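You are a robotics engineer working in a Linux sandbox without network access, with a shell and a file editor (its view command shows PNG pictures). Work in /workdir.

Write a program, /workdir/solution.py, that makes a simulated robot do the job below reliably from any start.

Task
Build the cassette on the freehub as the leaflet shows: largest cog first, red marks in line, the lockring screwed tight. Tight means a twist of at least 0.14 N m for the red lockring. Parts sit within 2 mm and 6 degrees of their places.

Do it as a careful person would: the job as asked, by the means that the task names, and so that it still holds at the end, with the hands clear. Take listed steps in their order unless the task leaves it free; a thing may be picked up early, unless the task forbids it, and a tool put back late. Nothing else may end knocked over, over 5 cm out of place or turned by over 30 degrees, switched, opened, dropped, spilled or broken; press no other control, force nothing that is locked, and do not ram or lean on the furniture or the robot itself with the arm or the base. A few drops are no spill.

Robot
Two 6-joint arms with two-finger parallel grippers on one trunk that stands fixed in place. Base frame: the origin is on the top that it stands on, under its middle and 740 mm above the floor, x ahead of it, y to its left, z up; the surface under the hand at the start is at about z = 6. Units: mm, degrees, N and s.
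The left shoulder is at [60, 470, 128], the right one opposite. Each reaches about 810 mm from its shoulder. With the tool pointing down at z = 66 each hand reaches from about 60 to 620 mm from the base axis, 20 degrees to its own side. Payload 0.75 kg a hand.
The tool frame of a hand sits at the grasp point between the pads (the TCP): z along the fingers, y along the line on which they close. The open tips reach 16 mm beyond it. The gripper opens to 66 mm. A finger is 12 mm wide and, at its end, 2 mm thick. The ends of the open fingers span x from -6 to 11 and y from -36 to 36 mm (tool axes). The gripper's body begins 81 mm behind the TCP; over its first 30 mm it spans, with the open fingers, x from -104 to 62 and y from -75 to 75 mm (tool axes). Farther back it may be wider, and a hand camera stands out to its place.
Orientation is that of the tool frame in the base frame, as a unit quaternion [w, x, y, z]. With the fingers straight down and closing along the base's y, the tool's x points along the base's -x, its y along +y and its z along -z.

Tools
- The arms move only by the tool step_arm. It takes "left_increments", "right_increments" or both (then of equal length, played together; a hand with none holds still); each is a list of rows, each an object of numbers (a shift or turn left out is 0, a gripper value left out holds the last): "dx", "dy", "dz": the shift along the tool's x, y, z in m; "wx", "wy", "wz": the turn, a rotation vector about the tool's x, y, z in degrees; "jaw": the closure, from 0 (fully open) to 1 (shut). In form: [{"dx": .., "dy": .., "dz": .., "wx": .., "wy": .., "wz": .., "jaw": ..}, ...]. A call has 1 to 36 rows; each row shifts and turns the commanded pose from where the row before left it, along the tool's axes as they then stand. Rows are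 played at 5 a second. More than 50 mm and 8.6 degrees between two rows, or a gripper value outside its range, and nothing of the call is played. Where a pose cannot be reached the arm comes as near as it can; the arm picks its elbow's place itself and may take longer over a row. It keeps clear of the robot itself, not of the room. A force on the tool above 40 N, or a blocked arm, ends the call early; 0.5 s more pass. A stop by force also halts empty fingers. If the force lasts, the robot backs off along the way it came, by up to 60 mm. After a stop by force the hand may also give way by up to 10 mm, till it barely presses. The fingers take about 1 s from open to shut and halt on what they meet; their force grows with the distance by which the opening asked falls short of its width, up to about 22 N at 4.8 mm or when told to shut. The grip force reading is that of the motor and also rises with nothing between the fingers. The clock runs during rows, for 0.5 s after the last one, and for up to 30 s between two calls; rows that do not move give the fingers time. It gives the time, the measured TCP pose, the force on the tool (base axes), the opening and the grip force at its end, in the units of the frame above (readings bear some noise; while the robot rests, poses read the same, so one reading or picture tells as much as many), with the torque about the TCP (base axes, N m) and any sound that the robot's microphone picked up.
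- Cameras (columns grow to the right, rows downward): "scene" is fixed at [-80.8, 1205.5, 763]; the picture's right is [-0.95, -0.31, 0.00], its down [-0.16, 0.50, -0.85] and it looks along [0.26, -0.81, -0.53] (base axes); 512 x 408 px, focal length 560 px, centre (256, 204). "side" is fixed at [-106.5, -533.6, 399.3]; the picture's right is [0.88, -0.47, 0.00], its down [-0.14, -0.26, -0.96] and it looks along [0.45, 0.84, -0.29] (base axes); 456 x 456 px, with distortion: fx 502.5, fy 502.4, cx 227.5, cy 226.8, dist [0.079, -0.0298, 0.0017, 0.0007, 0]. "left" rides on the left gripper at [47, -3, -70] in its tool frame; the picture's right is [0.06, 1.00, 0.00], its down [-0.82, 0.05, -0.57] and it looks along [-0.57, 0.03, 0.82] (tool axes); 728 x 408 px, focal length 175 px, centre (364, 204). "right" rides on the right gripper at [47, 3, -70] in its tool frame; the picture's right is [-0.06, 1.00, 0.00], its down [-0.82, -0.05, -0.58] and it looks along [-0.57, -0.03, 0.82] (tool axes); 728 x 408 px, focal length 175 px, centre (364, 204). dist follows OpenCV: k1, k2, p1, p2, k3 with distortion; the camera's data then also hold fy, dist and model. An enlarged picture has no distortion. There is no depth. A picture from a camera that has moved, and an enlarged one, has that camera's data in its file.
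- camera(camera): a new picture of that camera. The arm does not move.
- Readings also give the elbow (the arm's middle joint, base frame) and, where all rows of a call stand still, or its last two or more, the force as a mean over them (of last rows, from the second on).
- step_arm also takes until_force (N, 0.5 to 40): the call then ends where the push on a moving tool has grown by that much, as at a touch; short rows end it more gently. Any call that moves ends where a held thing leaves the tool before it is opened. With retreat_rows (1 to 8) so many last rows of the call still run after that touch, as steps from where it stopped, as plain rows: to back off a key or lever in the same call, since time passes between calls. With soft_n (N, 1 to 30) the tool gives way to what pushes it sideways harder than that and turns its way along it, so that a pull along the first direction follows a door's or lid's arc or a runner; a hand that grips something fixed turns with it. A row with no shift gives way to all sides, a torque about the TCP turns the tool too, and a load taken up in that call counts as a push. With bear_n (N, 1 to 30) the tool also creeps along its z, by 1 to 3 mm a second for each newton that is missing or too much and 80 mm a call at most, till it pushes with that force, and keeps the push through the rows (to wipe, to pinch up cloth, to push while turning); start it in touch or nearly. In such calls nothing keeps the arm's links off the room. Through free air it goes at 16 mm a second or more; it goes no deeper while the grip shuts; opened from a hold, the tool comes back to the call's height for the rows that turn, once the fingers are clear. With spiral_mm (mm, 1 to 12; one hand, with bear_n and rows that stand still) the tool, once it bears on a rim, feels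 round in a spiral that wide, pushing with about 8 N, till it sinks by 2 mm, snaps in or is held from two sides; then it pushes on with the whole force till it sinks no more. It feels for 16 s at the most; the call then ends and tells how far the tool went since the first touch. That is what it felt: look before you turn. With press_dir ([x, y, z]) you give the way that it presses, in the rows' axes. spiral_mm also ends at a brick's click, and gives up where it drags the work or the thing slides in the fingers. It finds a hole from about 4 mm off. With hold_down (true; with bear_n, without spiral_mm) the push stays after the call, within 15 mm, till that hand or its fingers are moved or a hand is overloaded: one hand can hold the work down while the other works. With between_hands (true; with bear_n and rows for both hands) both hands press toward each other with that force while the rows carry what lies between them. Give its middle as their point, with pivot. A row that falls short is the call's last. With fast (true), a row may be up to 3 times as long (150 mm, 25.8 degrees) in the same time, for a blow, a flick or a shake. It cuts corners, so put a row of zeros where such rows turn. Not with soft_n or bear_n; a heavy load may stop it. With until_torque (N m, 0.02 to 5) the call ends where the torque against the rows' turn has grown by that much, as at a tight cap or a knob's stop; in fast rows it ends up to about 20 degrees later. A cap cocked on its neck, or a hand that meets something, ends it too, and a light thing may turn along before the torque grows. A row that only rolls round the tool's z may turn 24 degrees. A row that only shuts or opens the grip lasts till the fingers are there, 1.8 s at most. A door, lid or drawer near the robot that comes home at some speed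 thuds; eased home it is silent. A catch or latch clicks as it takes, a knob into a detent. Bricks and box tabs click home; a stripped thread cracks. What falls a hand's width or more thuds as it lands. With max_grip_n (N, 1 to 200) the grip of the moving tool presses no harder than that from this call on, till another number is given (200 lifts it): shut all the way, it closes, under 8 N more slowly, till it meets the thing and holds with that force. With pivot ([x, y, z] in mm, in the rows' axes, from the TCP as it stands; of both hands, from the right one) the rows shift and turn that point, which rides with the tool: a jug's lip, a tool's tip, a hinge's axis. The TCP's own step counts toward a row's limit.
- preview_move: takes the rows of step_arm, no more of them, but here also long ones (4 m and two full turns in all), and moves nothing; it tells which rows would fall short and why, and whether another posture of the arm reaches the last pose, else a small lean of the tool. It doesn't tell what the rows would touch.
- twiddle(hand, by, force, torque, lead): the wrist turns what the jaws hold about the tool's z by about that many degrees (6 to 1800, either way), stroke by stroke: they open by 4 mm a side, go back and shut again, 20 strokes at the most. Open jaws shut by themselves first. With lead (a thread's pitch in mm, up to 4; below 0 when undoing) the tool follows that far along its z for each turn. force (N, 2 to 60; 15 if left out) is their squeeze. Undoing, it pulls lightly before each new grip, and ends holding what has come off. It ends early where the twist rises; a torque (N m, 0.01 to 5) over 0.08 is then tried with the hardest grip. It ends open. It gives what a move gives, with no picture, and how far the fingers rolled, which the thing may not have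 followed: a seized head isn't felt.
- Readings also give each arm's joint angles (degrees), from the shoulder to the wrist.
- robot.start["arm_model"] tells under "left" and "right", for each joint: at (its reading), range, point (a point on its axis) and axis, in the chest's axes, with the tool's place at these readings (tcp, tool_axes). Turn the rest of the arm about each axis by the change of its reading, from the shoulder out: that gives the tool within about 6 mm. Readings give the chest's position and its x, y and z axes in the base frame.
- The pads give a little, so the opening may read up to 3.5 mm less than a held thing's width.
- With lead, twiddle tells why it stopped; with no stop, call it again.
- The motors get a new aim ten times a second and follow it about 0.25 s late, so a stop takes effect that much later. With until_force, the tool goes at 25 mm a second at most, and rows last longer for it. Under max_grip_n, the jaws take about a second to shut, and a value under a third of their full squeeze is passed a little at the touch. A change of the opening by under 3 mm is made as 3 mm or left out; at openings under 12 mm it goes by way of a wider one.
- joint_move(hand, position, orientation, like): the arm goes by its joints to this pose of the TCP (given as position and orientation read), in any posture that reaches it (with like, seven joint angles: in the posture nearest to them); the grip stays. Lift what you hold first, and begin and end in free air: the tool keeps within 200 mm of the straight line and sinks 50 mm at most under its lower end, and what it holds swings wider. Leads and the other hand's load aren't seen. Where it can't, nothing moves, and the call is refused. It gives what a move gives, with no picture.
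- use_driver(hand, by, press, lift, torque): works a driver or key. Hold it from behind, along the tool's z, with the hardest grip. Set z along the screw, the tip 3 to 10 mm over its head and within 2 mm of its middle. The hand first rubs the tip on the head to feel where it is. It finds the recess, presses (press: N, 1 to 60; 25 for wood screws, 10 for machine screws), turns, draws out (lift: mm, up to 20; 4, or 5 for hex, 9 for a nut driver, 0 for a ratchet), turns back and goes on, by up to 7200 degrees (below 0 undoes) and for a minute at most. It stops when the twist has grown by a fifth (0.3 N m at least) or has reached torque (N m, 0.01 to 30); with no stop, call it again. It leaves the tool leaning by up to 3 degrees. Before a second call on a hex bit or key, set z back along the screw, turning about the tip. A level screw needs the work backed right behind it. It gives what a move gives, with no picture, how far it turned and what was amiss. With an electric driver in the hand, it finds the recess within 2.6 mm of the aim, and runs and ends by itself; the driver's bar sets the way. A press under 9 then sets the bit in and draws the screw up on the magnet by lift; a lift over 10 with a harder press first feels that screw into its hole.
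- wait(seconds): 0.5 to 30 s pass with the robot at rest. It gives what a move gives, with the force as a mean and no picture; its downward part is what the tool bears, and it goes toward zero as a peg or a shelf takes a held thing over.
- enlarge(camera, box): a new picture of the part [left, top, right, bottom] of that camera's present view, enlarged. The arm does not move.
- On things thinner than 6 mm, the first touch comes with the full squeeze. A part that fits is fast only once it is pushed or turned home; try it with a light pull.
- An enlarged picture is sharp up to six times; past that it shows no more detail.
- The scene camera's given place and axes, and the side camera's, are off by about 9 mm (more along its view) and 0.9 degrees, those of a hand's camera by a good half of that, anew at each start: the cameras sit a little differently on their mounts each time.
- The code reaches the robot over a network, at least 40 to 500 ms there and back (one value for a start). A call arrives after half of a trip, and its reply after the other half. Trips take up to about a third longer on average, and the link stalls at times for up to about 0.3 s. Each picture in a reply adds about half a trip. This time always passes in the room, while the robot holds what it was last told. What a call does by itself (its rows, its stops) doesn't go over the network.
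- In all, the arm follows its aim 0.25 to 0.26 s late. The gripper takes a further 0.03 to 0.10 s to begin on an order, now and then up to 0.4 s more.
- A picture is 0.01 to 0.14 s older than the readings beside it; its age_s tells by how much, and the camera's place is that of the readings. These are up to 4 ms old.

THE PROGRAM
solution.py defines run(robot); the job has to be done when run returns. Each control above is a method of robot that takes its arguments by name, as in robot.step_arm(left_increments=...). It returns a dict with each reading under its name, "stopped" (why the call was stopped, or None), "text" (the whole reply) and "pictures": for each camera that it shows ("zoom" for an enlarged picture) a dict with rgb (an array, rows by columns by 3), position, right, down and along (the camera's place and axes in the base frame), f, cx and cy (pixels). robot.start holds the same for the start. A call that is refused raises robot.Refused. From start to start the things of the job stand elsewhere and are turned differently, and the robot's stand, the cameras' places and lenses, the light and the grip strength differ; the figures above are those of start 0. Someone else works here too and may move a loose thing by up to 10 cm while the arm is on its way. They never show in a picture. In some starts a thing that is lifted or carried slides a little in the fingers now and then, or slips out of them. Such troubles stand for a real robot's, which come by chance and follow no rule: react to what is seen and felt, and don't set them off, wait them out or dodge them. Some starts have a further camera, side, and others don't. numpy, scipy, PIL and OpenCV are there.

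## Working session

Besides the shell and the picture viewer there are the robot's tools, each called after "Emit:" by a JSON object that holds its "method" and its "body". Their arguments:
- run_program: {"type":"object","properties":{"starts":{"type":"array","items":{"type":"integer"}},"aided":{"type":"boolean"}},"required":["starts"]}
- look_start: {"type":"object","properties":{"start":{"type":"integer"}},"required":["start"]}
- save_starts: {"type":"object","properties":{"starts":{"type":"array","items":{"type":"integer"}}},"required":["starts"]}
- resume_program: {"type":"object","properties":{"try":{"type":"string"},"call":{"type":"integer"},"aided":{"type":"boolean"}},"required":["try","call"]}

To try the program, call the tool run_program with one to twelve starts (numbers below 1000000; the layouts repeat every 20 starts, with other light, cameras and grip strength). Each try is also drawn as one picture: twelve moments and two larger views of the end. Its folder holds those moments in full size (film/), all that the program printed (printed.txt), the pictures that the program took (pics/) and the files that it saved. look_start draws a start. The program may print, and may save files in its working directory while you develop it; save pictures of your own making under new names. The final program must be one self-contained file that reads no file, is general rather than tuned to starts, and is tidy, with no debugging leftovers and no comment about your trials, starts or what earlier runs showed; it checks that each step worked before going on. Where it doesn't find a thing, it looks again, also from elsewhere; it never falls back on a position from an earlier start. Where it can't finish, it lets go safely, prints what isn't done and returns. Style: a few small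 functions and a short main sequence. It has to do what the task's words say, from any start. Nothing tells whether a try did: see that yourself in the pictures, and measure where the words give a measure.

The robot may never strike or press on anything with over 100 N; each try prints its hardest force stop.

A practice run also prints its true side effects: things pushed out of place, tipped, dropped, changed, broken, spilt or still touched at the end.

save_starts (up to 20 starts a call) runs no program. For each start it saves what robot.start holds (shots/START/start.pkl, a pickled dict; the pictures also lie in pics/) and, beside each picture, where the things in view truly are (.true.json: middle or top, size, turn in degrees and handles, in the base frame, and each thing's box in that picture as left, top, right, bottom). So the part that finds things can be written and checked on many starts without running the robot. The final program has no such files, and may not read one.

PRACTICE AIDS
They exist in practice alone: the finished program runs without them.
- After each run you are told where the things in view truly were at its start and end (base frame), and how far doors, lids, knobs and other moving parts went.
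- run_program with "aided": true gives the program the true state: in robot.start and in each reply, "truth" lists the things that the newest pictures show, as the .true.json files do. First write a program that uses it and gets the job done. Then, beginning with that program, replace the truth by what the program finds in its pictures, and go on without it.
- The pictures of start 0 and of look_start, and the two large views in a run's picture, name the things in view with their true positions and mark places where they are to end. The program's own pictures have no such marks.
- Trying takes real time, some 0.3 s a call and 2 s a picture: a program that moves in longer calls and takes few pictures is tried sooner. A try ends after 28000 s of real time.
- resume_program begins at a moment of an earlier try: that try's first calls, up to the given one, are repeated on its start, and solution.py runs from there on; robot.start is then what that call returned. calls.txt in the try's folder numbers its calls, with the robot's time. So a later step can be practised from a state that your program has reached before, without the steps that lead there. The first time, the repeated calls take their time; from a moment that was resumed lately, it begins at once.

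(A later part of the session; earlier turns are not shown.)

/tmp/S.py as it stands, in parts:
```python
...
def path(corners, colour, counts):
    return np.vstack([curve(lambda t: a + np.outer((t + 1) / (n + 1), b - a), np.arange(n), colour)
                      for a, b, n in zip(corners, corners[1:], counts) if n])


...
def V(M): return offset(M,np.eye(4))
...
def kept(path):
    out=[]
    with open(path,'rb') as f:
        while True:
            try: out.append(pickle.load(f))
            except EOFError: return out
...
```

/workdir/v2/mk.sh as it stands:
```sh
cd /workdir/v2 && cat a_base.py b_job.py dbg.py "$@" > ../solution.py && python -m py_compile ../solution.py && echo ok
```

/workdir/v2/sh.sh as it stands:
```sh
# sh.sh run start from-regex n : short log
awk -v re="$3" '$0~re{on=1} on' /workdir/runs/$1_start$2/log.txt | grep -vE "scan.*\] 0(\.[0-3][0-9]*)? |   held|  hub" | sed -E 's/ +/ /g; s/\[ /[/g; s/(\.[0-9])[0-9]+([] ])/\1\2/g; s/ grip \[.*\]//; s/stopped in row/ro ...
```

```bash
cd /workdir; sh v2/sh.sh 057 8 "11-tooth cog 3" 30 150; echo; sh v2/sh.sh 057 3 "11-tooth cog 3" 40 150;  cat > /tmp/t.py <<'E'
import sys; sys.path.insert(0,'/tmp')
import S, numpy as np, glob
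np.set_printoptions(precision=0, suppress=True, linewidth=200)
tr=S.kept(glob.glob(f'runs/057_start3/trace.pkl')[0])
for r in tr:
    if 440<r[1]<560 and (r[8]!='settle' or r[0]=='right' and r[1]>480): print(r[0], r[1], S.V(r[2]), S.V(r[3]), np.array(r[4]), r[5], r[6], r[8])
E
python /tmp/t.py | head -70
```

```text
11-tooth cog 3 381.4 194 
 found [92.8 101.4 1.9 -1.2 0.5 77.6] 1.0 #19
 near [92.2 101.2 2. -0.6 1.2 77.5] 0.7 
 near [91.9 101.4 1.5 -0.7 1.0 77.5] 0.6 #20
 down 1.4 [-1.5 -0.2 -0.6] [-0.4 4.7 14.3] 
 lifted [-0.1 0.0 0.8 0.4 -0.3 -1.5] 0.7 46.0 #21
 STOP left row 11 (left hand): the held thing left the tool;  [214.9, 273.0, 194.0] 
 facing [21.5 31.9 -25.0 8.9 -1.7 -11.0] 0.2 [48.8, 8.3, 0.0, 120.3, 123.4, 52.1, -50.1] [40.4, 0.8, 0.0, 130.8, 118.7, 60.1, -139.7] #22
 taken 64.4 0.0 [-7.4 -6.4 1. ] [-7. 7.4 2.4] 
 set down [86.8 110.2 1.6 -0.0 0. -0.1] [0.6 -0.5 18.4] 0.0 
11-tooth cog 4 506.1 234 
 found [78.0 78.3 -14.8 10.6 45.8 8.7 ] 0.0 #23
 scan [185.8 235.1 -0.1 -1.2 -0.1 6.6] 1.0 #24
 found [184.5 232.7 1.5 -0.4 -0.0 5.8] 0.9 #25
 near [184.1 232.2 0.7 -0.5 0.1 5.7] 0.7 
 near [183.9 232.1 0.6 -0.5 0.2 5.5] 0.6 #26
 down 1.2 [-0.7 -0.4 -0.6] [-2.3 6.1 12.2] 
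 lifted [-0.7 0.0 0.6 0.2 -0.0 -0.1] 0.7 46.0 #27
 facing [-13.4 -2.3 -16.3 4.3 -1.2 -25.1] 0.8 [48.2, 8.0, 0.0, 120.5, 122.4, 52.0, -49.6] [40.8, 0.8, 0.0, 130.2, 118.5, 59.4, -138.8] #28
 near [283.2 15.2 218.0 82.9 -49.4 52.2] 0.6 
 near [283.4 15.5 218.3 83.2 -49.5 52.3] 0.5 #29
 down 6 [-0.4 0.2 0.4] [0.7 0.8 -2.7] 
 taken 46.4 46.0 [1.6 1.7 0.4] [-6.6 6.5 2. ] 
 set down [85.9 111.4 6.5 0.7 0.2 74.8] [-0.1 -10.8 6.2] 46.0 
11-tooth cog 5 597.6 295 
 found [90.4 103.6 2.2 -1.1 0.1 46.3] 0.9 #30

11-tooth cog 3 438.3 173 
 found [115.9 54.8 1.2 0.9 0.5 78.7] 0.9 #20
 near [117.2 54.5 0.4 0.7 0.3 78.8] 0.7 
 near [117.3 54.6 0.4 0.7 0.4 78.9] 0.6 #21
 down 1.4 [-1.4 0.6 -0.5] [1.8 -2.3 14. ] 
 lifted [-0.6 0.1 0.8 -0.1 -0.0 79.8] 0.7 46.2 #22
 facing [15.0 -22.0 10.9 -6.8 -3.5 -71.9] 0.7 [48.5, 9.3, 0.0, 120.7, 128.1, 56.7, -52.5] [40.6, 0.0, 0.0, 131.1, 120.6, 61.1, -135.5] #23
 near [299.1 -10.8 242.3 87.0 -19.0 8.3] 0.6 
 near [299.4 -11.7 241.8 87.1 -18.8 8.4] 0.6 #24
 down 6 [-0.7 -0.2 0.2] [-3.1 -4.5 -2.6] 
 taken 46.4 46.2 [-3.4 -1.8 -0.3] [-5.8 7.9 2.4] 
 set down [129.8 54.7 7.8 0.2 -0.0 75.5] [-1.1 -10.9 0.2] 46.4 
11-tooth cog 4 581.2 237 
 found [106.7 78.8 0.9 -4.1 44.4 5.8] 0.0 #25
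 scan [32.0 73.2 2.8 -0.2 0.5 6.9] 0.9 #26
 PREVIEW [22.0 73.2 47.8 0. 0. 0. ] row 1: the arm would meet the robot's body; short by 17.0 mm and 
 found [31.3 70.8 1.9 0.7 1.0 7.7] 0.9 #27
 PREVIEW [27.3 70.8 -7.4 0.6 1.0 -2.2] row 1: the arm would meet the robot's body; short by 50.0 mm and 
 PREVIEW [27.3 70.8 -7.3 0.7 1.0 7.7] row 1: the arm would meet the robot's body; short by 50.0 mm and 
 PREVIEW [27.3 70.8 -7.5 0.5 1.1 -12.2] row 1: the arm would meet the robot's body; short by 50.0 mm and 
 PREVIEW [27.3 70.8 -7.4 0.6 1.0 -2.2] row 1: the arm would meet the robot's body; short by 50.0 mm and 
 PREVIEW [27.3 70.8 -7.4 0.7 1.0 7.7] row 1: the arm would meet the robot's body; short by 50.0 mm and 
 PREVIEW [27.3 70.8 -7.2 0.8 0.9 17.7] row 1: the arm would meet the robot's body; short by 50.0 mm and 
 PREVIEW [27.3 70.8 -6.5 0.8 11.0 -2.2] row 1: the arm would meet the robot's body; short by 49.0 mm and 
 PREVIEW [27.3 70.8 -6.4 0.0 11.0 7.7] row 1: the arm would meet the robot's body; short by 49.0 mm and 
 PREVIEW [27.3 70.8 -6.6 1.6 11.1 -12.2] row 1: the arm would meet the robot's body; short by 50.0 mm and 
 PREVIEW [27.3 70.8 -6.6 0.8 11.0 -2.2] row 1: the arm would meet the robot's body; short by 49.0 mm and 
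 PREVIEW [27.3 70.8 -6.5 0.0 11.0 7.7] row 1: the arm would meet the robot's body; short by 49.0 mm and 
 PREVIEW [27.3 70.8 -6.4 -0.7 10.8 17.7] row 1: the arm would meet the robot's body; short by 49.0 mm and 
 PREVIEW [27.3 70.8 -5.7 1.0 21.0 -2.1] row 1: the arm would meet the robot's body; short by 49.0 mm and 
 PREVIEW [27.3 70.8 -5.6 -0.6 21. 7.7] row 1: the arm would meet the robot's body; short by 49.0 mm and 
 PREVIEW [27.3 70.8 -5.8 2.7 21.0 -12.0] row 1: the arm would meet the robot's body; short by 50.0 mm and 
 PREVIEW [27.3 70.8 -5.7 1.0 21.0 -2.1] row 1: the arm would meet the robot's body; short by 50.0 mm and 
 PREVIEW [27.3 70.8 -5.7 -0.6 21. 7.7] row 1: the arm would meet the robot's body; short by 49.0 mm and 
 PREVIEW [27.3 70.8 -5.5 -2.2 20.8 17.6] row 1: the arm would meet the robot's body; short by 49.0 mm and 
 PREVIEW [27.3 70.8 -4.9 1.2 31.0 -2.0] row 1: the arm would meet the robot's body; short by 50.0 mm and 
 PREVIEW [27.3 70.8 -4.8 -1.2 30.9 7.7] row 1: the arm would meet the robot's body; short by 50.0 mm and 
 PREVIEW [27.3 70.8 -5.0 3.7 31.0 -11.8] row 1: the arm would meet the robot's body; short by 50.0 mm and 
 PREVIEW [27.3 70.8 -5. 1.2 31.0 -2.0] row 1: the arm would meet the robot's body; short by 51.0 mm and 
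 PREVIEW [27.3 70.8 -4.9 -1.2 30.9 7.7] row 1: the arm would meet the robot's body; short by 50.0 mm and 
right 442.9 [ 300. -330.  260.    0. -176.   -2.] [ 297. -331.  260.    1. -176.   -3.] [ 28. -14.   0.  99.   4.  98.  28.] [-8. -4. -8.] 46.2 go
right 448.2 [ 129.   58.   33.  108. -141.   -5.] [ 129.   58.   37.  109. -141.   -5.] [81. 40.  0. 65.  4. 73.  5.] [0. 2. 4.] 46.2 go
right 464.7 [ 130.   60.   19.  110. -141.   -5.] [ 136.   59.   19.  110. -141.   -4.] [81. 42.  0. 66.  3. 71.  4.] [ 1. -1.  2.] 64.0 jaws
right 466.1 [ 130.   60.   39.  110. -141.   -5.] [ 131.   56.   26.  109. -140.   -3.] [81. 42.  0. 65.  3. 74.  5.] [ 0. -1. -6.] 64.0 push
right 467.5 [ 130.   60.   53.  110. -141.   -5.] [ 131.   56.   38.  109. -140.   -2.] [81. 41.  0. 63.  3. 76.  5.] [-0.  1. -7.] 64.0 push
right 469.2 [ 130.   60.   53.  110. -141.   -5.] [ 131.   57.   39.  109. -140.   -3.] [81. 41.  0. 63.  3. 76.  5.] [ 0.  1. -7.] 64.0 jaws
right 474.2 [ 300. -330.  260.    0. -176.   -2.] [ 299. -330.  256.    0. -175.   -2.] [ 28. -13.   0.  99.   4.  98.  28.] [ 1.  2. -6.] 64.0 go
left 479.9 [ 134.   54.   62.    0. -180.    4.] [135.  52.  66.  -0. 180.  -5.] [80. 17.  0. 99.  0. 61. 80.] [ 0. -0.  5.] 65.9 go
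left 483.5 [ 121.   54.   48.   -2. -179.    4.] [ 123.   52.   52.   -2. -179.    4.] [ 81.  18.   0. 100.   1.  59.  79.] [ 0. -1.  5.] 65.9 go
left 485.1 [ 121.   54.   48.   -2. -179.    4.] [ 123.   52.   52.   -2. -179.    4.] [ 81.  18.   0. 100.   1.  59.  79.] [-1.  0.  3.] 65.9 jaws
left 513.8 [ 118.   57.   10.   -2. -178.    3.] [ 123.   53.   17.   -2. -179.    4.] [ 81.  22.   0. 103.   2.  53.  79.] [ 2. -5. 14.] 46.2 jaws
left 516.0 [ 118.   57.   32.   -2. -178.    3.] [ 121.   59.   22.   -1. -179.    1.] [ 81.  21.   0. 102.   2.  56.  79.] [-0. -2. -9.] 46.2 push
left 518.0 [ 118.   57.   49.   -2. -178.    3.] [ 121.   60.   39.   -2. -179.    1.] [ 81.  19.   0. 101.   2.  59.  79.] [ 0. -1. -8.] 46.2 push
left 525.6 [ 300.  400.  240.    0. -180.    4.] [ 297.  400.  237.    0. -180.    5.] [ 14. -22.   0. 110.   3.  91.  14.] [-7.  1. -6.] 46.2 go
left 529.8 [ 285.   16.  230.    0. -124.  130.] [ 285.   18.  230.    1. -125.  130.] [ 48.   9.   0. 121. 128.  57. -52.] [-6.  8.  2.] 46.2 go
right 534.6 [280. -82. 234. -66.  71.  73.] [278. -84. 234. -66.  72.  72.] [  41.    0.    0.  131.  121.   61. -136.] [-6. -4.  1.] 64.0 go
right 540.4 [296. -58. 250. -62.  75.  67.] [295. -60. 245. -63.  76.  67.] [  45.    0.    0.  127.  126.   50. -135.] [-1. -2. -6.] 64.0 go
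right 542.0 [296. -58. 250. -62.  75.  67.] [296. -59. 245. -62.  76.  67.] [  45.    0.    0.  127.  126.   50. -135.] [ 1. -3. -5.] 64.0 jaws
right 543.4 [298. -43. 247. -62.  76.  67.] [296. -46. 246. -63.  76.  67.] [  47.    2.    0.  125.  128.   49. -136.] [-6. -8. -1.] 64.0 settle
right 544.8 [300. -40. 249. -62.  76.  67.] [298. -43. 249. -62.  76.  67.] [  47.    2.    0.  124.  129.   48. -137.] [-5. -9.  0.] 64.0 settle
right 546.1 [299. -39. 248. -62.  76.  67.] [297. -42. 248. -62.  76.  67.] [  47.    2.    0.  124.  128.   48. -136.] [-5. -4. -0.] 64.0 settle
right 547.5 [301. -40. 250. -62.  75.  67.] [298. -41. 249. -62.  76.  67.] [  47.    2.    0.  124.  128.   48. -136.] [-7. -6.  0.] 64.0 settle
right 552.4 [297. -33. 249. -62.  75.  67.] [295. -36. 250. -62.  75.  67.] [  48.    3.    0.  123.  130.   48. -137.] [-4. -7.  0.] 64.0 settle
right 553.7 [299. -32. 246. -62.  76.  67.] [297. -35. 246. -62.  76.  67.] [  48.    3.    0.  123.  130.   48. -138.] [-5. -9. -0.] 64.0 settle
right 555.1 [297. -34. 248. -62.  75.  67.] [297. -34. 247. -62.  75.  67.] [  48.    3.    0.  123.  130.   48. -138.] [-0. -1.  2.] 64.0 settle
right 556.5 [293. -37. 241. -62.  76.  67.] [294. -36. 241. -62.  76.  67.] [  48.    3.    0.  124.  130.   48. -138.] [ 5.  5. -0.] 64.0 settle
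right 558.6 [298. -24. 243. -62.  76.  67.] [296. -27. 243. -62.  76.  67.] [  49.    4.    0.  122.  131.   48. -138.] [-6. -8.  0.] 64.0 settle
```

```bash
cd /workdir; sh v2/mk.sh; tail -5 solution.py
```

```text
ok
def LOG(*a,snap=None):
    if snap: _snap(snap)
    with open('log.txt','a') as f: print(*a,f'#{COUNT[0]}' if snap else '',file=f)
KEEP=keep
PARTS=[99]
```

Emit:
{"method": "run_program", "body": {"starts": [70,71,72,73,74,75,76,77,78,79]}}

```text
start 70: the program ran to its end; ended at 2066 s after 1288 calls; force stops 0; side effects: none; picture: runs/058_start70/film.png
truly, at the start (base frame, mm): gold base shim middle [295.0, 30.0, 21.0], turned -90.0 degrees; nineteen-tooth cog middle [245.0, 355.0, 21.0], turned -98.0 degrees; black cog spacer middle [225.0, 100.0, 21.0], turned -90.0 degrees; eighteen-tooth cog middle [454.0, 146.0, 21.0], turned -96.0 degrees; black cog spacer middle [225.0, 30.0, 21.0], turned -90.0 degrees; seventeen-tooth cog middle [350.0, 465.0, 21.0], turned -84.0 degrees; black cog spacer middle [225.0, -40.0, 21.0], turned -90.0 degrees; sixteen-tooth cog middle [455.0, 355.0, 21.0], turned -94.0 degrees; black cog spacer middle [295.0, 100.0, 21.0], turned -90.0 degrees; fifteen-tooth cog middle [455.0, 45.0, 21.0], turned -87.0 degrees; black cog spacer middle [295.0, -40.0, 21.0], turned -90.0 degrees; fourteen-tooth cog middle [455.0, 465.0, 21.0], turned -97.0 degrees; black cog spacer middle [365.0, 100.0, 21.0], turned -90.0 degrees; thirteen-tooth cog middle [245.0, 465.0, 21.0], turned -90.0 degrees; black cog spacer middle [365.0, 30.0, 21.0], turned -90.0 degrees; twelve-tooth cog middle [350.0, 355.0, 21.0], turned -83.0 degrees
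truly, at the end (base frame, mm): gold base shim middle [310.0, 215.0, 35.0], turned -89.0 degrees; nineteen-tooth cog middle [310.0, 215.0, 37.0], turned -90.0 degrees; black cog spacer middle [310.0, 215.0, 39.0], turned -94.0 degrees; eighteen-tooth cog middle [310.0, 215.0, 41.0], turned -90.0 degrees; black cog spacer middle [310.0, 215.0, 43.0], turned -94.0 degrees; seventeen-tooth cog middle [310.0, 215.0, 45.0], turned -90.0 degrees; black cog spacer middle [310.0, 215.0, 47.0], turned -94.0 degrees; sixteen-tooth cog middle [310.0, 215.0, 49.0], turned -91.0 degrees; black cog spacer middle [310.0, 215.0, 51.0], turned -92.0 degrees; fifteen-tooth cog middle [310.0, 215.0, 53.0], turned -90.0 degrees; black cog spacer middle [310.0, 215.0, 55.0], turned -78.0 degrees; fourteen-tooth cog middle [310.0, 215.0, 57.0], turned -90.0 degrees; black cog spacer middle [310.0, 215.0, 59.0], turned -99.0 degrees; thirteen-tooth cog middle [310.0, 215.0, 61.0], turned -90.0 degrees; black cog spacer middle [310.0, 215.0, 63.0], turned -90.0 degrees; twelve-tooth cog middle [310.0, 215.0, 66.0], turned -90.0 degrees

start 71: the program ran to its end; ended at 2207 s after 1252 calls; force stops 0; side effects: none; picture: runs/058_start71/film.png
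truly, at the start (base frame, mm): gold base shim middle [295.0, 30.0, 21.0], turned -90.0 degrees; nineteen-tooth cog middle [245.0, 355.0, 21.0], turned -98.0 degrees; black cog spacer middle [225.0, 100.0, 21.0], turned -90.0 degrees; eighteen-tooth cog middle [455.0, 145.0, 21.0], turned -91.0 degrees; black cog spacer middle [225.0, 30.0, 21.0], turned -90.0 degrees; seventeen-tooth cog middle [350.0, 465.0, 21.0], turned -84.0 degrees; black cog spacer middle [225.0, -40.0, 21.0], turned -90.0 degrees; sixteen-tooth cog middle [455.0, 355.0, 21.0], turned -94.0 degrees; black cog spacer middle [295.0, 100.0, 21.0], turned -90.0 degrees; fifteen-tooth cog middle [455.0, 45.0, 21.0], turned -87.0 degrees; black cog spacer middle [295.0, -40.0, 21.0], turned -90.0 degrees; fourteen-tooth cog middle [455.0, 465.0, 21.0], turned -97.0 degrees; black cog spacer middle [365.0, 100.0, 21.0], turned -90.0 degrees; thirteen-tooth cog middle [245.0, 465.0, 21.0], turned -90.0 degrees; black cog spacer middle [365.0, 30.0, 21.0], turned -90.0 degrees; twelve-tooth cog middle [350.0, 355.0, 21.0], turned -83.0 degrees
truly, at the end (base frame, mm): gold base shim middle [311.0, 215.0, 35.0], turned -94.0 degrees; nineteen-tooth cog middle [310.0, 215.0, 37.0], turned -90.0 degrees; black cog spacer middle [311.0, 215.0, 39.0], turned -95.0 degrees; eighteen-tooth cog middle [310.0, 215.0, 41.0], turned -89.0 degrees; black cog spacer middle [310.0, 215.0, 43.0], turned -95.0 degrees; seventeen-tooth cog middle [310.0, 215.0, 45.0], turned -90.0 degrees; black cog spacer middle [310.0, 215.0, 47.0], turned -92.0 degrees; sixteen-tooth cog middle [310.0, 215.0, 49.0], turned -90.0 degrees; black cog spacer middle [310.0, 215.0, 51.0], turned -90.0 degrees; fifteen-tooth cog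 middle [310.0, 215.0, 53.0], turned -90.0 degrees; black cog spacer middle [310.0, 215.0, 55.0], turned -98.0 degrees; fourteen-tooth cog middle [310.0, 215.0, 57.0], turned -90.0 degrees; black cog spacer middle [310.0, 215.0, 59.0], turned -89.0 degrees; thirteen-tooth cog middle [310.0, 215.0, 61.0], turned -91.0 degrees; black cog spacer middle [310.0, 215.0, 63.0], turned -90.0 degrees; twelve-tooth cog middle [310.0, 215.0, 66.0], turned -90.0 degrees
The cassette is not finished: the lockring lies out of reach.

start 72: the program ran to its end; ended at 2220 s after 1523 calls; force stops 0; side effects: none; picture: runs/058_start72/film.png
truly, at the start (base frame, mm): gold base shim middle [295.0, 30.0, 21.0], turned -90.0 degrees; nineteen-tooth cog middle [245.0, 355.0, 21.0], turned -98.0 degrees; black cog spacer middle [225.0, 100.0, 21.0], turned -90.0 degrees; eighteen-tooth cog middle [455.0, 145.0, 21.0], turned -91.0 degrees; black cog spacer middle [225.0, 30.0, 21.0], turned -90.0 degrees; seventeen-tooth cog middle [350.0, 465.0, 21.0], turned -84.0 degrees; black cog spacer middle [225.0, -40.0, 21.0], turned -90.0 degrees; sixteen-tooth cog middle [455.0, 355.0, 21.0], turned -94.0 degrees; black cog spacer middle [295.0, 100.0, 21.0], turned -90.0 degrees; fifteen-tooth cog middle [455.0, 45.0, 21.0], turned -87.0 degrees; black cog spacer middle [295.0, -40.0, 21.0], turned -90.0 degrees; fourteen-tooth cog middle [455.0, 465.0, 21.0], turned -97.0 degrees; black cog spacer middle [365.0, 100.0, 21.0], turned -90.0 degrees; thirteen-tooth cog middle [245.0, 465.0, 21.0], turned -90.0 degrees; black cog spacer middle [365.0, 30.0, 21.0], turned -90.0 degrees; twelve-tooth cog middle [350.0, 355.0, 21.0], turned -83.0 degrees
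truly, at the end (base frame, mm): gold base shim middle [310.0, 215.0, 35.0], turned -88.0 degrees; nineteen-tooth cog middle [310.0, 215.0, 37.0], turned -90.0 degrees; black cog spacer middle [310.0, 215.0, 39.0], turned -95.0 degrees; eighteen-tooth cog middle [310.0, 215.0, 41.0], turned -90.0 degrees; black cog spacer middle [310.0, 215.0, 43.0], turned -90.0 degrees; seventeen-tooth cog middle [310.0, 215.0, 45.0], turned -90.0 degrees; black cog spacer middle [310.0, 215.0, 47.0], turned -107.0 degrees; sixteen-tooth cog middle [310.0, 215.0, 49.0], turned -90.0 degrees; black cog spacer middle [311.0, 215.0, 51.0], turned -91.0 degrees; fifteen-tooth cog middle [310.0, 215.0, 53.0], turned -90.0 degrees; black cog spacer middle [310.0, 215.0, 55.0], turned -74.0 degrees; fourteen-tooth cog middle [310.0, 215.0, 57.0], turned -90.0 degrees; black cog spacer middle [310.0, 215.0, 59.0], turned -90.0 degrees; thirteen-tooth cog middle [310.0, 215.0, 61.0], turned -90.0 degrees; black cog spacer middle [310.0, 215.0, 63.0], turned -91.0 degrees; twelve-tooth cog middle [310.0, 215.0, 66.0], turned -91.0 degrees

start 73: the program ran to its end; ended at 1828 s after 1352 calls; force stops 0; side effects: none; picture: runs/058_start73/film.png
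truly, at the start (base frame, mm): gold base shim middle [245.0, 30.0, 21.0], turned -90.0 degrees; nineteen-tooth cog middle [195.0, 355.0, 21.0], turned -98.0 degrees; black cog spacer middle [175.0, 100.0, 21.0], turned -90.0 degrees; eighteen-tooth cog middle [405.0, 146.0, 21.0], turned -83.0 degrees; black cog spacer middle [175.0, 30.0, 21.0], turned -90.0 degrees; seventeen-tooth cog middle [300.0, 465.0, 21.0], turned -84.0 degrees; black cog spacer middle [175.0, -40.0, 21.0], turned -90.0 degrees; sixteen-tooth cog middle [405.0, 355.0, 21.0], turned -94.0 degrees; black cog spacer middle [245.0, 100.0, 21.0], turned -90.0 degrees; fifteen-tooth cog middle [405.0, 45.0, 21.0], turned -87.0 degrees; black cog spacer middle [245.0, -40.0, 21.0], turned -90.0 degrees; fourteen-tooth cog middle [405.0, 465.0, 21.0], turned -97.0 degrees; black cog spacer middle [315.0, 100.0, 21.0], turned -90.0 degrees; thirteen-tooth cog middle [195.0, 465.0, 21.0], turned -90.0 degrees; black cog spacer middle [315.0, 30.0, 21.0], turned -90.0 degrees; twelve-tooth cog middle [300.0, 355.0, 21.0], turned -83.0 degrees
truly, at the end (base frame, mm): gold base shim middle [260.0, 215.0, 35.0], turned -95.0 degrees; nineteen-tooth cog middle [260.0, 215.0, 37.0], turned -91.0 degrees; black cog spacer middle [260.0, 215.0, 39.0], turned -99.0 degrees; eighteen-tooth cog middle [260.0, 215.0, 41.0], turned -90.0 degrees; black cog spacer middle [260.0, 215.0, 43.0], turned -96.0 degrees; seventeen-tooth cog middle [260.0, 215.0, 45.0], turned -90.0 degrees; black cog spacer middle [260.0, 215.0, 47.0], turned -90.0 degrees; sixteen-tooth cog middle [260.0, 215.0, 49.0], turned -90.0 degrees; black cog spacer middle [260.0, 215.0, 51.0], turned -94.0 degrees; fifteen-tooth cog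 middle [260.0, 215.0, 53.0], turned -90.0 degrees; black cog spacer middle [260.0, 215.0, 55.0], turned -89.0 degrees; fourteen-tooth cog middle [260.0, 215.0, 57.0], turned -90.0 degrees; black cog spacer middle [260.0, 215.0, 59.0], turned -91.0 degrees; thirteen-tooth cog middle [260.0, 215.0, 61.0], turned -90.0 degrees; black cog spacer middle [260.0, 215.0, 63.0], turned -93.0 degrees; twelve-tooth cog middle [260.0, 215.0, 66.0], turned -89.0 degrees

start 74: the program ran to its end; ended at 2650 s after 1727 calls; force stops 0; side effects: none; picture: runs/058_start74/film.png
truly, at the start (base frame, mm): gold base shim middle [295.0, 30.0, 21.0], turned -90.0 degrees; nineteen-tooth cog middle [245.0, 355.0, 21.0], turned -98.0 degrees; black cog spacer middle [225.0, 100.0, 21.0], turned -90.0 degrees; eighteen-tooth cog middle [455.0, 145.0, 21.0], turned -91.0 degrees; black cog spacer middle [225.0, 30.0, 21.0], turned -90.0 degrees; seventeen-tooth cog middle [350.0, 465.0, 21.0], turned -84.0 degrees; black cog spacer middle [225.0, -40.0, 21.0], turned -90.0 degrees; sixteen-tooth cog middle [455.0, 355.0, 21.0], turned -94.0 degrees; black cog spacer middle [295.0, 100.0, 21.0], turned -90.0 degrees; fifteen-tooth cog middle [455.0, 45.0, 21.0], turned -87.0 degrees; black cog spacer middle [295.0, -40.0, 21.0], turned -90.0 degrees; fourteen-tooth cog middle [455.0, 465.0, 21.0], turned -97.0 degrees; black cog spacer middle [365.0, 100.0, 21.0], turned -90.0 degrees; thirteen-tooth cog middle [245.0, 465.0, 21.0], turned -90.0 degrees; black cog spacer middle [365.0, 30.0, 21.0], turned -90.0 degrees; twelve-tooth cog middle [350.0, 355.0, 21.0], turned -83.0 degrees
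truly, at the end (base frame, mm): gold base shim middle [310.0, 215.0, 35.0], turned -94.0 degrees; nineteen-tooth cog middle [310.0, 215.0, 37.0], turned -90.0 degrees; black cog spacer middle [310.0, 215.0, 39.0], turned -96.0 degrees; eighteen-tooth cog middle [310.0, 215.0, 41.0], turned -90.0 degrees; black cog spacer middle [310.0, 215.0, 43.0], turned -92.0 degrees; seventeen-tooth cog middle [310.0, 215.0, 45.0], turned -91.0 degrees; black cog spacer middle [310.0, 215.0, 47.0], turned -96.0 degrees; sixteen-tooth cog middle [310.0, 215.0, 49.0], turned -90.0 degrees; black cog spacer middle [310.0, 215.0, 51.0], turned -94.0 degrees; fifteen-tooth cog middle [310.0, 215.0, 53.0], turned -90.0 degrees; black cog spacer middle [310.0, 215.0, 55.0], turned -79.0 degrees; fourteen-tooth cog middle [310.0, 215.0, 57.0], turned -91.0 degrees; black cog spacer middle [311.0, 215.0, 59.0], turned -94.0 degrees; thirteen-tooth cog middle [310.0, 215.0, 61.0], turned -90.0 degrees; black cog spacer middle [310.0, 215.0, 63.0], turned -92.0 degrees; twelve-tooth cog middle [310.0, 215.0, 66.0], turned -90.0 degrees

start 75: the program ran to its end; ended at 1973 s after 1420 calls; force stops 0; side effects: none; picture: runs/058_start75/film.png
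truly, at the start (base frame, mm): gold base shim middle [295.0, 30.0, 21.0], turned -90.0 degrees; nineteen-tooth cog middle [245.0, 355.0, 21.0], turned -98.0 degrees; black cog spacer middle [225.0, 100.0, 21.0], turned -90.0 degrees; eighteen-tooth cog middle [455.0, 145.0, 21.0], turned -91.0 degrees; black cog spacer middle [225.0, 30.0, 21.0], turned -90.0 degrees; seventeen-tooth cog middle [350.0, 465.0, 21.0], turned -84.0 degrees; black cog spacer middle [225.0, -40.0, 21.0], turned -90.0 degrees; sixteen-tooth cog middle [455.0, 355.0, 21.0], turned -94.0 degrees; black cog spacer middle [295.0, 100.0, 21.0], turned -90.0 degrees; fifteen-tooth cog middle [455.0, 45.0, 21.0], turned -87.0 degrees; black cog spacer middle [295.0, -40.0, 21.0], turned -90.0 degrees; fourteen-tooth cog middle [455.0, 465.0, 21.0], turned -97.0 degrees; black cog spacer middle [365.0, 100.0, 21.0], turned -90.0 degrees; thirteen-tooth cog middle [245.0, 465.0, 21.0], turned -90.0 degrees; black cog spacer middle [365.0, 30.0, 21.0], turned -90.0 degrees; twelve-tooth cog middle [350.0, 355.0, 21.0], turned -83.0 degrees
truly, at the end (base frame, mm): gold base shim middle [310.0, 215.0, 35.0], turned -97.0 degrees; nineteen-tooth cog middle [310.0, 215.0, 37.0], turned -90.0 degrees; black cog spacer middle [310.0, 215.0, 39.0], turned -91.0 degrees; eighteen-tooth cog middle [310.0, 215.0, 41.0], turned -90.0 degrees; black cog spacer middle [310.0, 215.0, 43.0], turned -93.0 degrees; seventeen-tooth cog middle [310.0, 215.0, 45.0], turned -90.0 degrees; black cog spacer middle [310.0, 215.0, 47.0], turned -89.0 degrees; sixteen-tooth cog middle [310.0, 215.0, 49.0], turned -89.0 degrees; black cog spacer middle [310.0, 215.0, 51.0], turned -91.0 degrees; fifteen-tooth cog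 middle [310.0, 215.0, 53.0], turned -90.0 degrees; black cog spacer middle [310.0, 215.0, 55.0], turned -94.0 degrees; fourteen-tooth cog middle [310.0, 215.0, 57.0], turned -90.0 degrees; black cog spacer middle [310.0, 215.0, 59.0], turned -90.0 degrees; thirteen-tooth cog middle [310.0, 215.0, 61.0], turned -90.0 degrees; black cog spacer middle [310.0, 215.0, 63.0], turned -90.0 degrees; twelve-tooth cog middle [310.0, 215.0, 66.0], turned -90.0 degrees

start 76: the program ran to its end; ended at 2431 s after 1579 calls; force stops 0; side effects: none; picture: runs/058_start76/film.png
truly, at the start (base frame, mm): gold base shim middle [295.0, 30.0, 21.0], turned -90.0 degrees; nineteen-tooth cog middle [245.0, 355.0, 21.0], turned -98.0 degrees; black cog spacer middle [225.0, 100.0, 21.0], turned -90.0 degrees; eighteen-tooth cog middle [455.0, 145.0, 21.0], turned -91.0 degrees; black cog spacer middle [225.0, 30.0, 21.0], turned -90.0 degrees; seventeen-tooth cog middle [350.0, 465.0, 21.0], turned -84.0 degrees; black cog spacer middle [225.0, -40.0, 21.0], turned -90.0 degrees; sixteen-tooth cog middle [455.0, 355.0, 21.0], turned -94.0 degrees; black cog spacer middle [295.0, 100.0, 21.0], turned -90.0 degrees; fifteen-tooth cog middle [455.0, 45.0, 21.0], turned -87.0 degrees; black cog spacer middle [295.0, -40.0, 21.0], turned -90.0 degrees; fourteen-tooth cog middle [455.0, 465.0, 21.0], turned -97.0 degrees; black cog spacer middle [365.0, 100.0, 21.0], turned -90.0 degrees; thirteen-tooth cog middle [244.0, 466.0, 21.0], turned -91.0 degrees; black cog spacer middle [365.0, 30.0, 21.0], turned -90.0 degrees; twelve-tooth cog middle [350.0, 355.0, 21.0], turned -83.0 degrees
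truly, at the end (base frame, mm): gold base shim middle [310.0, 215.0, 35.0], turned -95.0 degrees; nineteen-tooth cog middle [310.0, 215.0, 37.0], turned -90.0 degrees; black cog spacer middle [310.0, 215.0, 39.0], turned -95.0 degrees; eighteen-tooth cog middle [310.0, 215.0, 41.0], turned -90.0 degrees; black cog spacer middle [310.0, 215.0, 43.0], turned -96.0 degrees; seventeen-tooth cog middle [310.0, 215.0, 45.0], turned -90.0 degrees; black cog spacer middle [310.0, 215.0, 47.0], turned -95.0 degrees; sixteen-tooth cog middle [310.0, 215.0, 49.0], turned -90.0 degrees; black cog spacer middle [310.0, 215.0, 51.0], turned -99.0 degrees; fifteen-tooth cog middle [310.0, 215.0, 53.0], turned -90.0 degrees; black cog spacer middle [310.0, 215.0, 55.0], turned -74.0 degrees; fourteen-tooth cog middle [310.0, 215.0, 57.0], turned -90.0 degrees; black cog spacer middle [310.0, 215.0, 59.0], turned -97.0 degrees; thirteen-tooth cog middle [310.0, 215.0, 61.0], turned -90.0 degrees; black cog spacer middle [310.0, 215.0, 63.0], turned -90.0 degrees; twelve-tooth cog middle [310.0, 215.0, 66.0], turned -90.0 degrees

start 77: the program ran to its end; ended at 2023 s after 1472 calls; force stops 0; side effects: none; picture: runs/058_start77/film.png
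truly, at the start (base frame, mm): gold base shim middle [295.0, 30.0, 21.0], turned -90.0 degrees; nineteen-tooth cog middle [245.0, 355.0, 21.0], turned -98.0 degrees; black cog spacer middle [225.0, 100.0, 21.0], turned -90.0 degrees; eighteen-tooth cog middle [455.0, 145.0, 21.0], turned -91.0 degrees; black cog spacer middle [225.0, 30.0, 21.0], turned -90.0 degrees; seventeen-tooth cog middle [350.0, 465.0, 21.0], turned -84.0 degrees; black cog spacer middle [225.0, -40.0, 21.0], turned -90.0 degrees; sixteen-tooth cog middle [455.0, 355.0, 21.0], turned -94.0 degrees; black cog spacer middle [295.0, 100.0, 21.0], turned -90.0 degrees; fifteen-tooth cog middle [455.0, 45.0, 21.0], turned -87.0 degrees; black cog spacer middle [295.0, -40.0, 21.0], turned -90.0 degrees; fourteen-tooth cog middle [455.0, 465.0, 21.0], turned -97.0 degrees; black cog spacer middle [365.0, 100.0, 21.0], turned -90.0 degrees; thirteen-tooth cog middle [245.0, 465.0, 21.0], turned -90.0 degrees; black cog spacer middle [365.0, 30.0, 21.0], turned -90.0 degrees; twelve-tooth cog middle [350.0, 355.0, 21.0], turned -83.0 degrees
truly, at the end (base frame, mm): gold base shim middle [310.0, 215.0, 35.0], turned -95.0 degrees; nineteen-tooth cog middle [310.0, 215.0, 37.0], turned -90.0 degrees; black cog spacer middle [310.0, 215.0, 39.0], turned -95.0 degrees; eighteen-tooth cog middle [310.0, 215.0, 41.0], turned -90.0 degrees; black cog spacer middle [310.0, 215.0, 43.0], turned -96.0 degrees; seventeen-tooth cog middle [310.0, 215.0, 45.0], turned -90.0 degrees; black cog spacer middle [310.0, 214.0, 47.0], turned -94.0 degrees; sixteen-tooth cog middle [310.0, 215.0, 49.0], turned -90.0 degrees; black cog spacer middle [310.0, 215.0, 51.0], turned -94.0 degrees; fifteen-tooth cog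 middle [310.0, 215.0, 53.0], turned -90.0 degrees; black cog spacer middle [310.0, 215.0, 55.0], turned -77.0 degrees; fourteen-tooth cog middle [310.0, 215.0, 57.0], turned -90.0 degrees; black cog spacer middle [311.0, 215.0, 59.0], turned -93.0 degrees; thirteen-tooth cog middle [310.0, 215.0, 61.0], turned -90.0 degrees; black cog spacer middle [310.0, 215.0, 63.0], turned -97.0 degrees; twelve-tooth cog middle [310.0, 215.0, 66.0], turned -90.0 degrees
The cassette is not finished: the lockring does not get tight.

start 78: the program ran to its end; ended at 2671 s after 1611 calls; force stops 0; side effects: none; picture: runs/058_start78/film.png
truly, at the start (base frame, mm): gold base shim middle [295.0, 30.0, 21.0], turned -90.0 degrees; nineteen-tooth cog middle [245.0, 355.0, 21.0], turned -98.0 degrees; black cog spacer middle [225.0, 100.0, 21.0], turned -90.0 degrees; eighteen-tooth cog middle [455.0, 145.0, 21.0], turned -91.0 degrees; black cog spacer middle [225.0, 30.0, 21.0], turned -90.0 degrees; seventeen-tooth cog middle [350.0, 465.0, 21.0], turned -84.0 degrees; black cog spacer middle [225.0, -40.0, 21.0], turned -90.0 degrees; sixteen-tooth cog middle [455.0, 355.0, 21.0], turned -94.0 degrees; black cog spacer middle [295.0, 100.0, 21.0], turned -90.0 degrees; fifteen-tooth cog middle [455.0, 45.0, 21.0], turned -87.0 degrees; black cog spacer middle [295.0, -40.0, 21.0], turned -90.0 degrees; fourteen-tooth cog middle [455.0, 465.0, 21.0], turned -97.0 degrees; black cog spacer middle [365.0, 100.0, 21.0], turned -90.0 degrees; thirteen-tooth cog middle [245.0, 465.0, 21.0], turned -90.0 degrees; black cog spacer middle [365.0, 30.0, 21.0], turned -90.0 degrees; twelve-tooth cog middle [350.0, 355.0, 21.0], turned -83.0 degrees
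truly, at the end (base frame, mm): gold base shim middle [310.0, 215.0, 35.0], turned -88.0 degrees; nineteen-tooth cog middle [310.0, 215.0, 37.0], turned -90.0 degrees; black cog spacer middle [310.0, 215.0, 39.0], turned -91.0 degrees; eighteen-tooth cog middle [310.0, 215.0, 41.0], turned -90.0 degrees; black cog spacer middle [310.0, 215.0, 43.0], turned -100.0 degrees; seventeen-tooth cog middle [310.0, 215.0, 45.0], turned -90.0 degrees; black cog spacer middle [310.0, 215.0, 47.0], turned -90.0 degrees; sixteen-tooth cog middle [310.0, 215.0, 49.0], turned -91.0 degrees; black cog spacer middle [310.0, 215.0, 51.0], turned -94.0 degrees; fifteen-tooth cog middle [310.0, 215.0, 53.0], turned -90.0 degrees; black cog spacer middle [311.0, 215.0, 55.0], turned -92.0 degrees; fourteen-tooth cog middle [310.0, 215.0, 57.0], turned -90.0 degrees; black cog spacer middle [310.0, 215.0, 59.0], turned -90.0 degrees; thirteen-tooth cog middle [310.0, 215.0, 61.0], turned -90.0 degrees; black cog spacer middle [310.0, 215.0, 63.0], turned -91.0 degrees; twelve-tooth cog middle [310.0, 215.0, 66.0], turned -90.0 degrees

start 79: the program ran to its end; ended at 2882 s after 1770 calls; force stops 0; side effects: none; picture: runs/058_start79/film.png
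truly, at the start (base frame, mm): gold base shim middle [295.0, 30.0, 21.0], turned -90.0 degrees; nineteen-tooth cog middle [245.0, 355.0, 21.0], turned -98.0 degrees; black cog spacer middle [225.0, 100.0, 21.0], turned -90.0 degrees; eighteen-tooth cog middle [455.0, 145.0, 21.0], turned -91.0 degrees; black cog spacer middle [225.0, 30.0, 21.0], turned -90.0 degrees; seventeen-tooth cog middle [350.0, 465.0, 21.0], turned -84.0 degrees; black cog spacer middle [225.0, -40.0, 21.0], turned -90.0 degrees; sixteen-tooth cog middle [455.0, 355.0, 21.0], turned -94.0 degrees; black cog spacer middle [295.0, 100.0, 21.0], turned -90.0 degrees; fifteen-tooth cog middle [455.0, 45.0, 21.0], turned -87.0 degrees; black cog spacer middle [295.0, -40.0, 21.0], turned -90.0 degrees; fourteen-tooth cog middle [455.0, 465.0, 21.0], turned -97.0 degrees; black cog spacer middle [365.0, 100.0, 21.0], turned -90.0 degrees; thirteen-tooth cog middle [245.0, 465.0, 21.0], turned -90.0 degrees; black cog spacer middle [365.0, 30.0, 21.0], turned -90.0 degrees; twelve-tooth cog middle [350.0, 355.0, 21.0], turned -83.0 degrees
truly, at the end (base frame, mm): gold base shim middle [310.0, 215.0, 35.0], turned -101.0 degrees; nineteen-tooth cog middle [310.0, 215.0, 37.0], turned -90.0 degrees; black cog spacer middle [310.0, 215.0, 39.0], turned -99.0 degrees; eighteen-tooth cog middle [310.0, 215.0, 41.0], turned -90.0 degrees; black cog spacer middle [310.0, 215.0, 43.0], turned -90.0 degrees; seventeen-tooth cog middle [310.0, 215.0, 45.0], turned -90.0 degrees; black cog spacer middle [310.0, 215.0, 47.0], turned -95.0 degrees; sixteen-tooth cog middle [310.0, 215.0, 49.0], turned -91.0 degrees; black cog spacer middle [310.0, 215.0, 51.0], turned -93.0 degrees; fifteen-tooth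 cog middle [310.0, 215.0, 53.0], turned -90.0 degrees; black cog spacer middle [310.0, 215.0, 55.0], turned -72.0 degrees; fourteen-tooth cog middle [310.0, 215.0, 57.0], turned -90.0 degrees; black cog spacer middle [310.0, 215.0, 59.0], turned -88.0 degrees; thirteen-tooth cog middle [310.0, 215.0, 61.0], turned -90.0 degrees; black cog spacer middle [310.0, 215.0, 63.0], turned -90.0 degrees; twelve-tooth cog middle [310.0, 215.0, 66.0], turned -90.0 degrees
```

```bash
cd /workdir; python v2/sm.py 058 q | cut -c1-220; sh v2/sh.sh 058 71 "^lockring 0" 30 130; echo; sh v2/sh.sh 058 77 "^lockring 0" 60 170
```

```text
== 058_start70
go✓ 
19 c55 | z6.0 m0.05k3 s0.99#15
sp✓ 
18 c156 | z5.4 m0.10k3 s0.84#28
sp✓ 
17 c280 | z5.6 m0.15k2 s0.81#41
sp✓ 
16 c385 | z6.6 m0.19k2 s0.8#54
sp✓ 15✓ sp✓ 14✓ sp✓ 13✓ sp✓ 12✓ sp✓ 11✓ 
lo c921 scan1.1#118 z8.0 m0.34k2 TQ TQ

DONE 2059.4 1026

== 058_start71
go✓ 
19 c65 | z6.5 m0.23k3 s0.99#15
sp✓ 
18 c214 | z5.8 m0.20k2 s0.85#28
sp✓ 
17 c306 | z5.8 m0.12k2 s0.79#41
sp✓ 
16 c430 | z6.3 m0.20k1 s0.81#54
sp✓ 15✓ sp✓ 
14 c591 z6.5 m0.08k2 s0.1#78 H(0,0,-1,t12)0.83 PRESS s0.65#80
sp✓ 13✓ sp✓ 12✓ sp✓ 11✓ 
lo c966 scan0.82#137 near0#139 NOGRIP

FAILED the lockring lies out of reach

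== 058_start72
go✓ 
19 c60 | z6.1 m0.17k1 s0.98#15
sp✓ 
18 c157 | z6.2 m0.16k2 s0.88#28
sp✓ 
17 c286 | z6.1 m0.17k2 s0.18#41 H(-0,-0,-4,t9)0.95 PRESS s0.82#43
sp✓ 
16 c459 | z6.7 m0.10k4 s0.77#56
sp✓ 15✓ sp✓ 14✓ sp✓ 13✓ sp✓ 12✓ sp✓ 
11 c1048 near0.61#112 z7.8 m0.16k4 s0.74#116

lo c1104 scan0.85#120 z6.5 m0.13k5 TQ TQ

DONE 2214.5 1253

== 058_start73
go✓ 
19 c59 | z7.1 m0.11k3 s0.99#15
sp✓ 
18 c150 | z7.9 m0.07k3 s0.85#28
sp✓ 
17 c250 | z6.7 m0.25k1 s0.09#41 H(0,-0,-1,t12)0.92 PRESS s0.83#43
sp✓ 
16 c360 | z5.9 m0.09k2 s0.76#56
sp✓ 15✓ sp✓ 14✓ sp✓ 13✓ sp✓ 12✓ sp✓ 11✓ 
lo c891 scan0.93#142 z6.6/t33 SETDOWN z8.6 m0.31k2 TQ TQ

DONE 1821.6 1069

== 058_start74
go✓ 
19 c79 | z6.0 m0.24k2 s0.97#15
sp✓ 
18 c190 | z6.7 m0.22k2 s0.83#28
sp✓ 
17 c315 | z5.6 m0.20k2 s0.81#41
sp✓ 
16 c404 | z5.7 m3.42k7 s0.12#54 H(-2,2,-25,t3)0.32 SPREAD s0.09#56 H(1,-1,1,t10)0.86 PRESS s0.13#58 H(-1,-1,1,t5)0.91 PRESS s0.77#60
sp✓ 15✓ sp✓ 14✓ sp✓ 13✓ sp✓ 12✓ sp✓ 11✓ 
lo c1298 scan0.99#140 z6.5/t26 SETDOWN z7.6 m0.44k3 TQ

DONE 2644.4 1444

== 058_start75
go✓ 
19 c57 | z6.2 m0.10k4 s0.11#15 H(0,-0,-1,t13)0.91 PRESS s0.99#17
sp✓ 
18 c184 | z5.0 m0.16k4 s0.85#30
sp✓ 
17 c328 | z5.9/t2 m0.17k3 s0.13#43 H(-0,-0,-1,t12)0.86 PRESS s0.1#45 H(1,-1,1,t6)0.89 PRESS s0.76#47
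sp✓ 
16 c479 | z5.6 m0.07k3 s0.77#60
sp✓ 
15 c616 z6.7/t12 m0.16k2 s0.09#72 H(-0,2,1,t7)0.86 PRESS s0.79#74
sp✓ 14✓ sp✓ 13✓ sp✓ 12✓ sp✓ 
11 c969 near0.62 z8.5/t3 m0.02k2 s0.72#122

lo c997 scan0.9#133 z7.2/t18 SETDOWN z7.3 m0.42k2 TQ

DONE 1966.6 1136

== 058_start76
go✓ 
19 c84 | z5.7 m0.24k2 s0.99#15

sp c141 z6.2 m0.13k2 s0.01#21 H(-0,0,-4,t20)0.78 SPREAD PRESS s0.35#23

18 c234 | z7.3 m0.21k5 s0.81#30
sp✓ 
17 c387 | z6.5 m0.23k2 s0.09#43 H(0,-0,-1,t12)0.92 PRESS s0.8#45
sp✓ 
16 c521 | z4.6 m0.21k1 s0.8#58
sp✓ 
15 c625 z4.8/t15 m0.20k2 s0.09#70 H(-0,0,-5,t9)0.84 PRESS s0.74#72
sp✓ 14✓ sp✓ 13✓ sp✓ 12✓ sp✓ 11✓ 
lo c1090 scan1.0#141 z6.0/t28 SETDOWN z6.8 m0.39k3 TQ

DONE 2424.3 1294

== 058_start77
go✓ 
19 c55 | z6.4 m0.25k3 s0.99#15
sp✓ 
18 c169 | z6.7 m0.08k3 s0.84#28
sp✓ 
17 c286 | z6.6 m0.14k2 s0.77#41
sp✓ 
16 c388 | z6.2 m0.10k2 s0.73#54
sp✓ 15✓ sp✓ 14✓ sp✓ 13✓ sp✓ 12✓ sp✓ 11✓ 
lo c972 scan0.99#134 z7.0/t30 SETDOWN z7.9 m0.32k2

FAILED the lockring does not get tight

== 058_start78
go✓ 
19 c68 | z5.9 m0.24k2 s0.99#15
sp✓ 
18 c173 | z5.7 m0.17k2 s0.85#28
sp✓ 
17 c290 | z6.6 m0.24k2 s0.14#41 H(-0,0,-1,t12)0.82 PRESS s0.79#43
sp✓ 
16 c423 | z6.2 DROP s0.16#54 H(-2,-1,-18,t7)0.29 | scan1.0#56 z1.3 m0.13k2 s0.73#62
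sp✓ 15✓ sp✓ 14✓ sp✓ 13✓ sp✓ 12✓ sp✓ 11✓ 
lo c1099 scan0.71#132 NOGRIP z8.8/t8 SETDOWN z7.7 m0.27k3 TQ TQ

DONE 2664.3 1317

== 058_start79

go c18 z6.7 m0.03k2 s0.12#8 H(1,0,-34,t9)0.71 SPREAD PRESS s0.7#10

19 c72 | z6.7 m0.09k2 s0.09#17 H(-0,-0,-1,t11)0.91 PRESS s0.99#19
sp✓ 
18 c193 | z5.1 m0.24k2 s0.07#32 H(-0,0,-1,t11)0.94 PRESS s0.81#34
sp✓ 
17 c285 | z5.6 m0.16k1 s0.8#47
sp✓ 
16 c390 | z6.8 m3.02k7 s0.74#60
sp✓ 15✓ sp✓ 14✓ sp✓ 13✓ sp✓ 12✓ sp✓ 11✓ 
lo c1316 scan0.9#121 z6.8/t10 SETDOWN | z8.1 m0.25k2 TQ TQ

DONE 2875.9 1485

lockring 0 2099.4 966 
 scan [603.9 -38.3 4.3 -1.0 -2.3 -0. ] 0.8 #137
 found [610.4 -54.2 2.2 1.3 -2.8 0.0] 0.8 #138
 near [605.2 -42.8 10.1 2.6 -2.5 0.0] 0 #139
 no grip 59.0 
 found [694.4 -55.1 6.3 1.0 1.3 -0. ] 0.7 #140
FAILED the lockring lies out of reach 

lockring 0 1662.6 972 
 RENEW left [-0.3 -5.8 0.1 -0.1 0.5 0.1] 
 scan [557.1 -20.3 8.6 0.5 -2.7 0.0] 0.9 #134
 found [545.6 -14.1 11.1 -0.7 -1.4 0. ] 0.8 #135
 near [545.8 -17.3 13.0 -0.4 -1.1 0.0] 0.8 
 near [546.9 -16.5 11.9 -0.7 -0.6 0. ] 0.8 #136
 down 7.5 [0.2 0.8 -0.4] [-15.4 -16.4 2.3] 
 lifted [3.5 -0.1 7. -7.8 28.5 -29.1] 0.9 38.0 #137
 set down [129.5 59.2 14.7 0.0 -1.0 75.1] [-0.7 -11.2 15.3] 38.0 
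 found [137.6 54.6 9.4 1.5 -1.2 74.9] 1.0 #138
 near [137.9 53.5 10.9 1.9 -0.7 74.9] 1.0 
 near [137.7 53.3 11.4 1.9 -0.5 74.9] 1.0 #139
 down 7.5 [-0.5 0.3 0.6] [1. -6. -4.] 
 lifted [-0.0 0.2 7.9 -0.1 -0.9 70.0] 0.9 38.0 #140
 RELEASE lockring [0.3 -0.0 0.2 0.2 0.4 0.0] up -2 tool [-0.5 -0.8 -0.3] 2 
 LOCK [1.9 0.3 6.7 0.0 -0.5 0.0] 0.9 #143
 stroke [307.0 215.7 79.1 0.4 -0.1 -0.9 ] 0.9 37.8 False 276 [-0.0 -0.0 0.0 0.0 0.0 0.0 0.0] 30.9 [] #144
 stroke [307.4 215.8 79.1 0.4 -0.1 -0.9 ] 0.9 37.2 False 276 [-0.0 -0.0 0.1 -0.0 0. 0.0 -0.0] 31.2 [] #145
 stroke [307.2 215.0 82.3 0.0 -9.9 -0.9] 0.9 37.2 False 276 [0.1 0.1 -0.0 0.0 0.0 0.0 -0.0] 31.2 [] #146
 stroke [307.2 215.0 82.3 0.0 -9.9 -0.9] 0.5 37.2 False 276 [0.0 0.0 0. -0.0 0.0 -0.0 0. ] 31.1 [] #147
 stroke [313.1 220.8 83.2 0.1 -0.1 -0.9] 0.9 37.8 False 275 [0.0 0.0 0.0 -0.0 0.0 0.0 0.0] 31.1 [] #148
 stroke [317.0 223.4 83.1 -4.2 6.3 -0.9] 0.9 38.0 False 276 [-0.0 -0.0 -0.1 -0.0 0.0 0.0 0.0] 31.1 [] #149
FAILED the lockring does not get tight 
```

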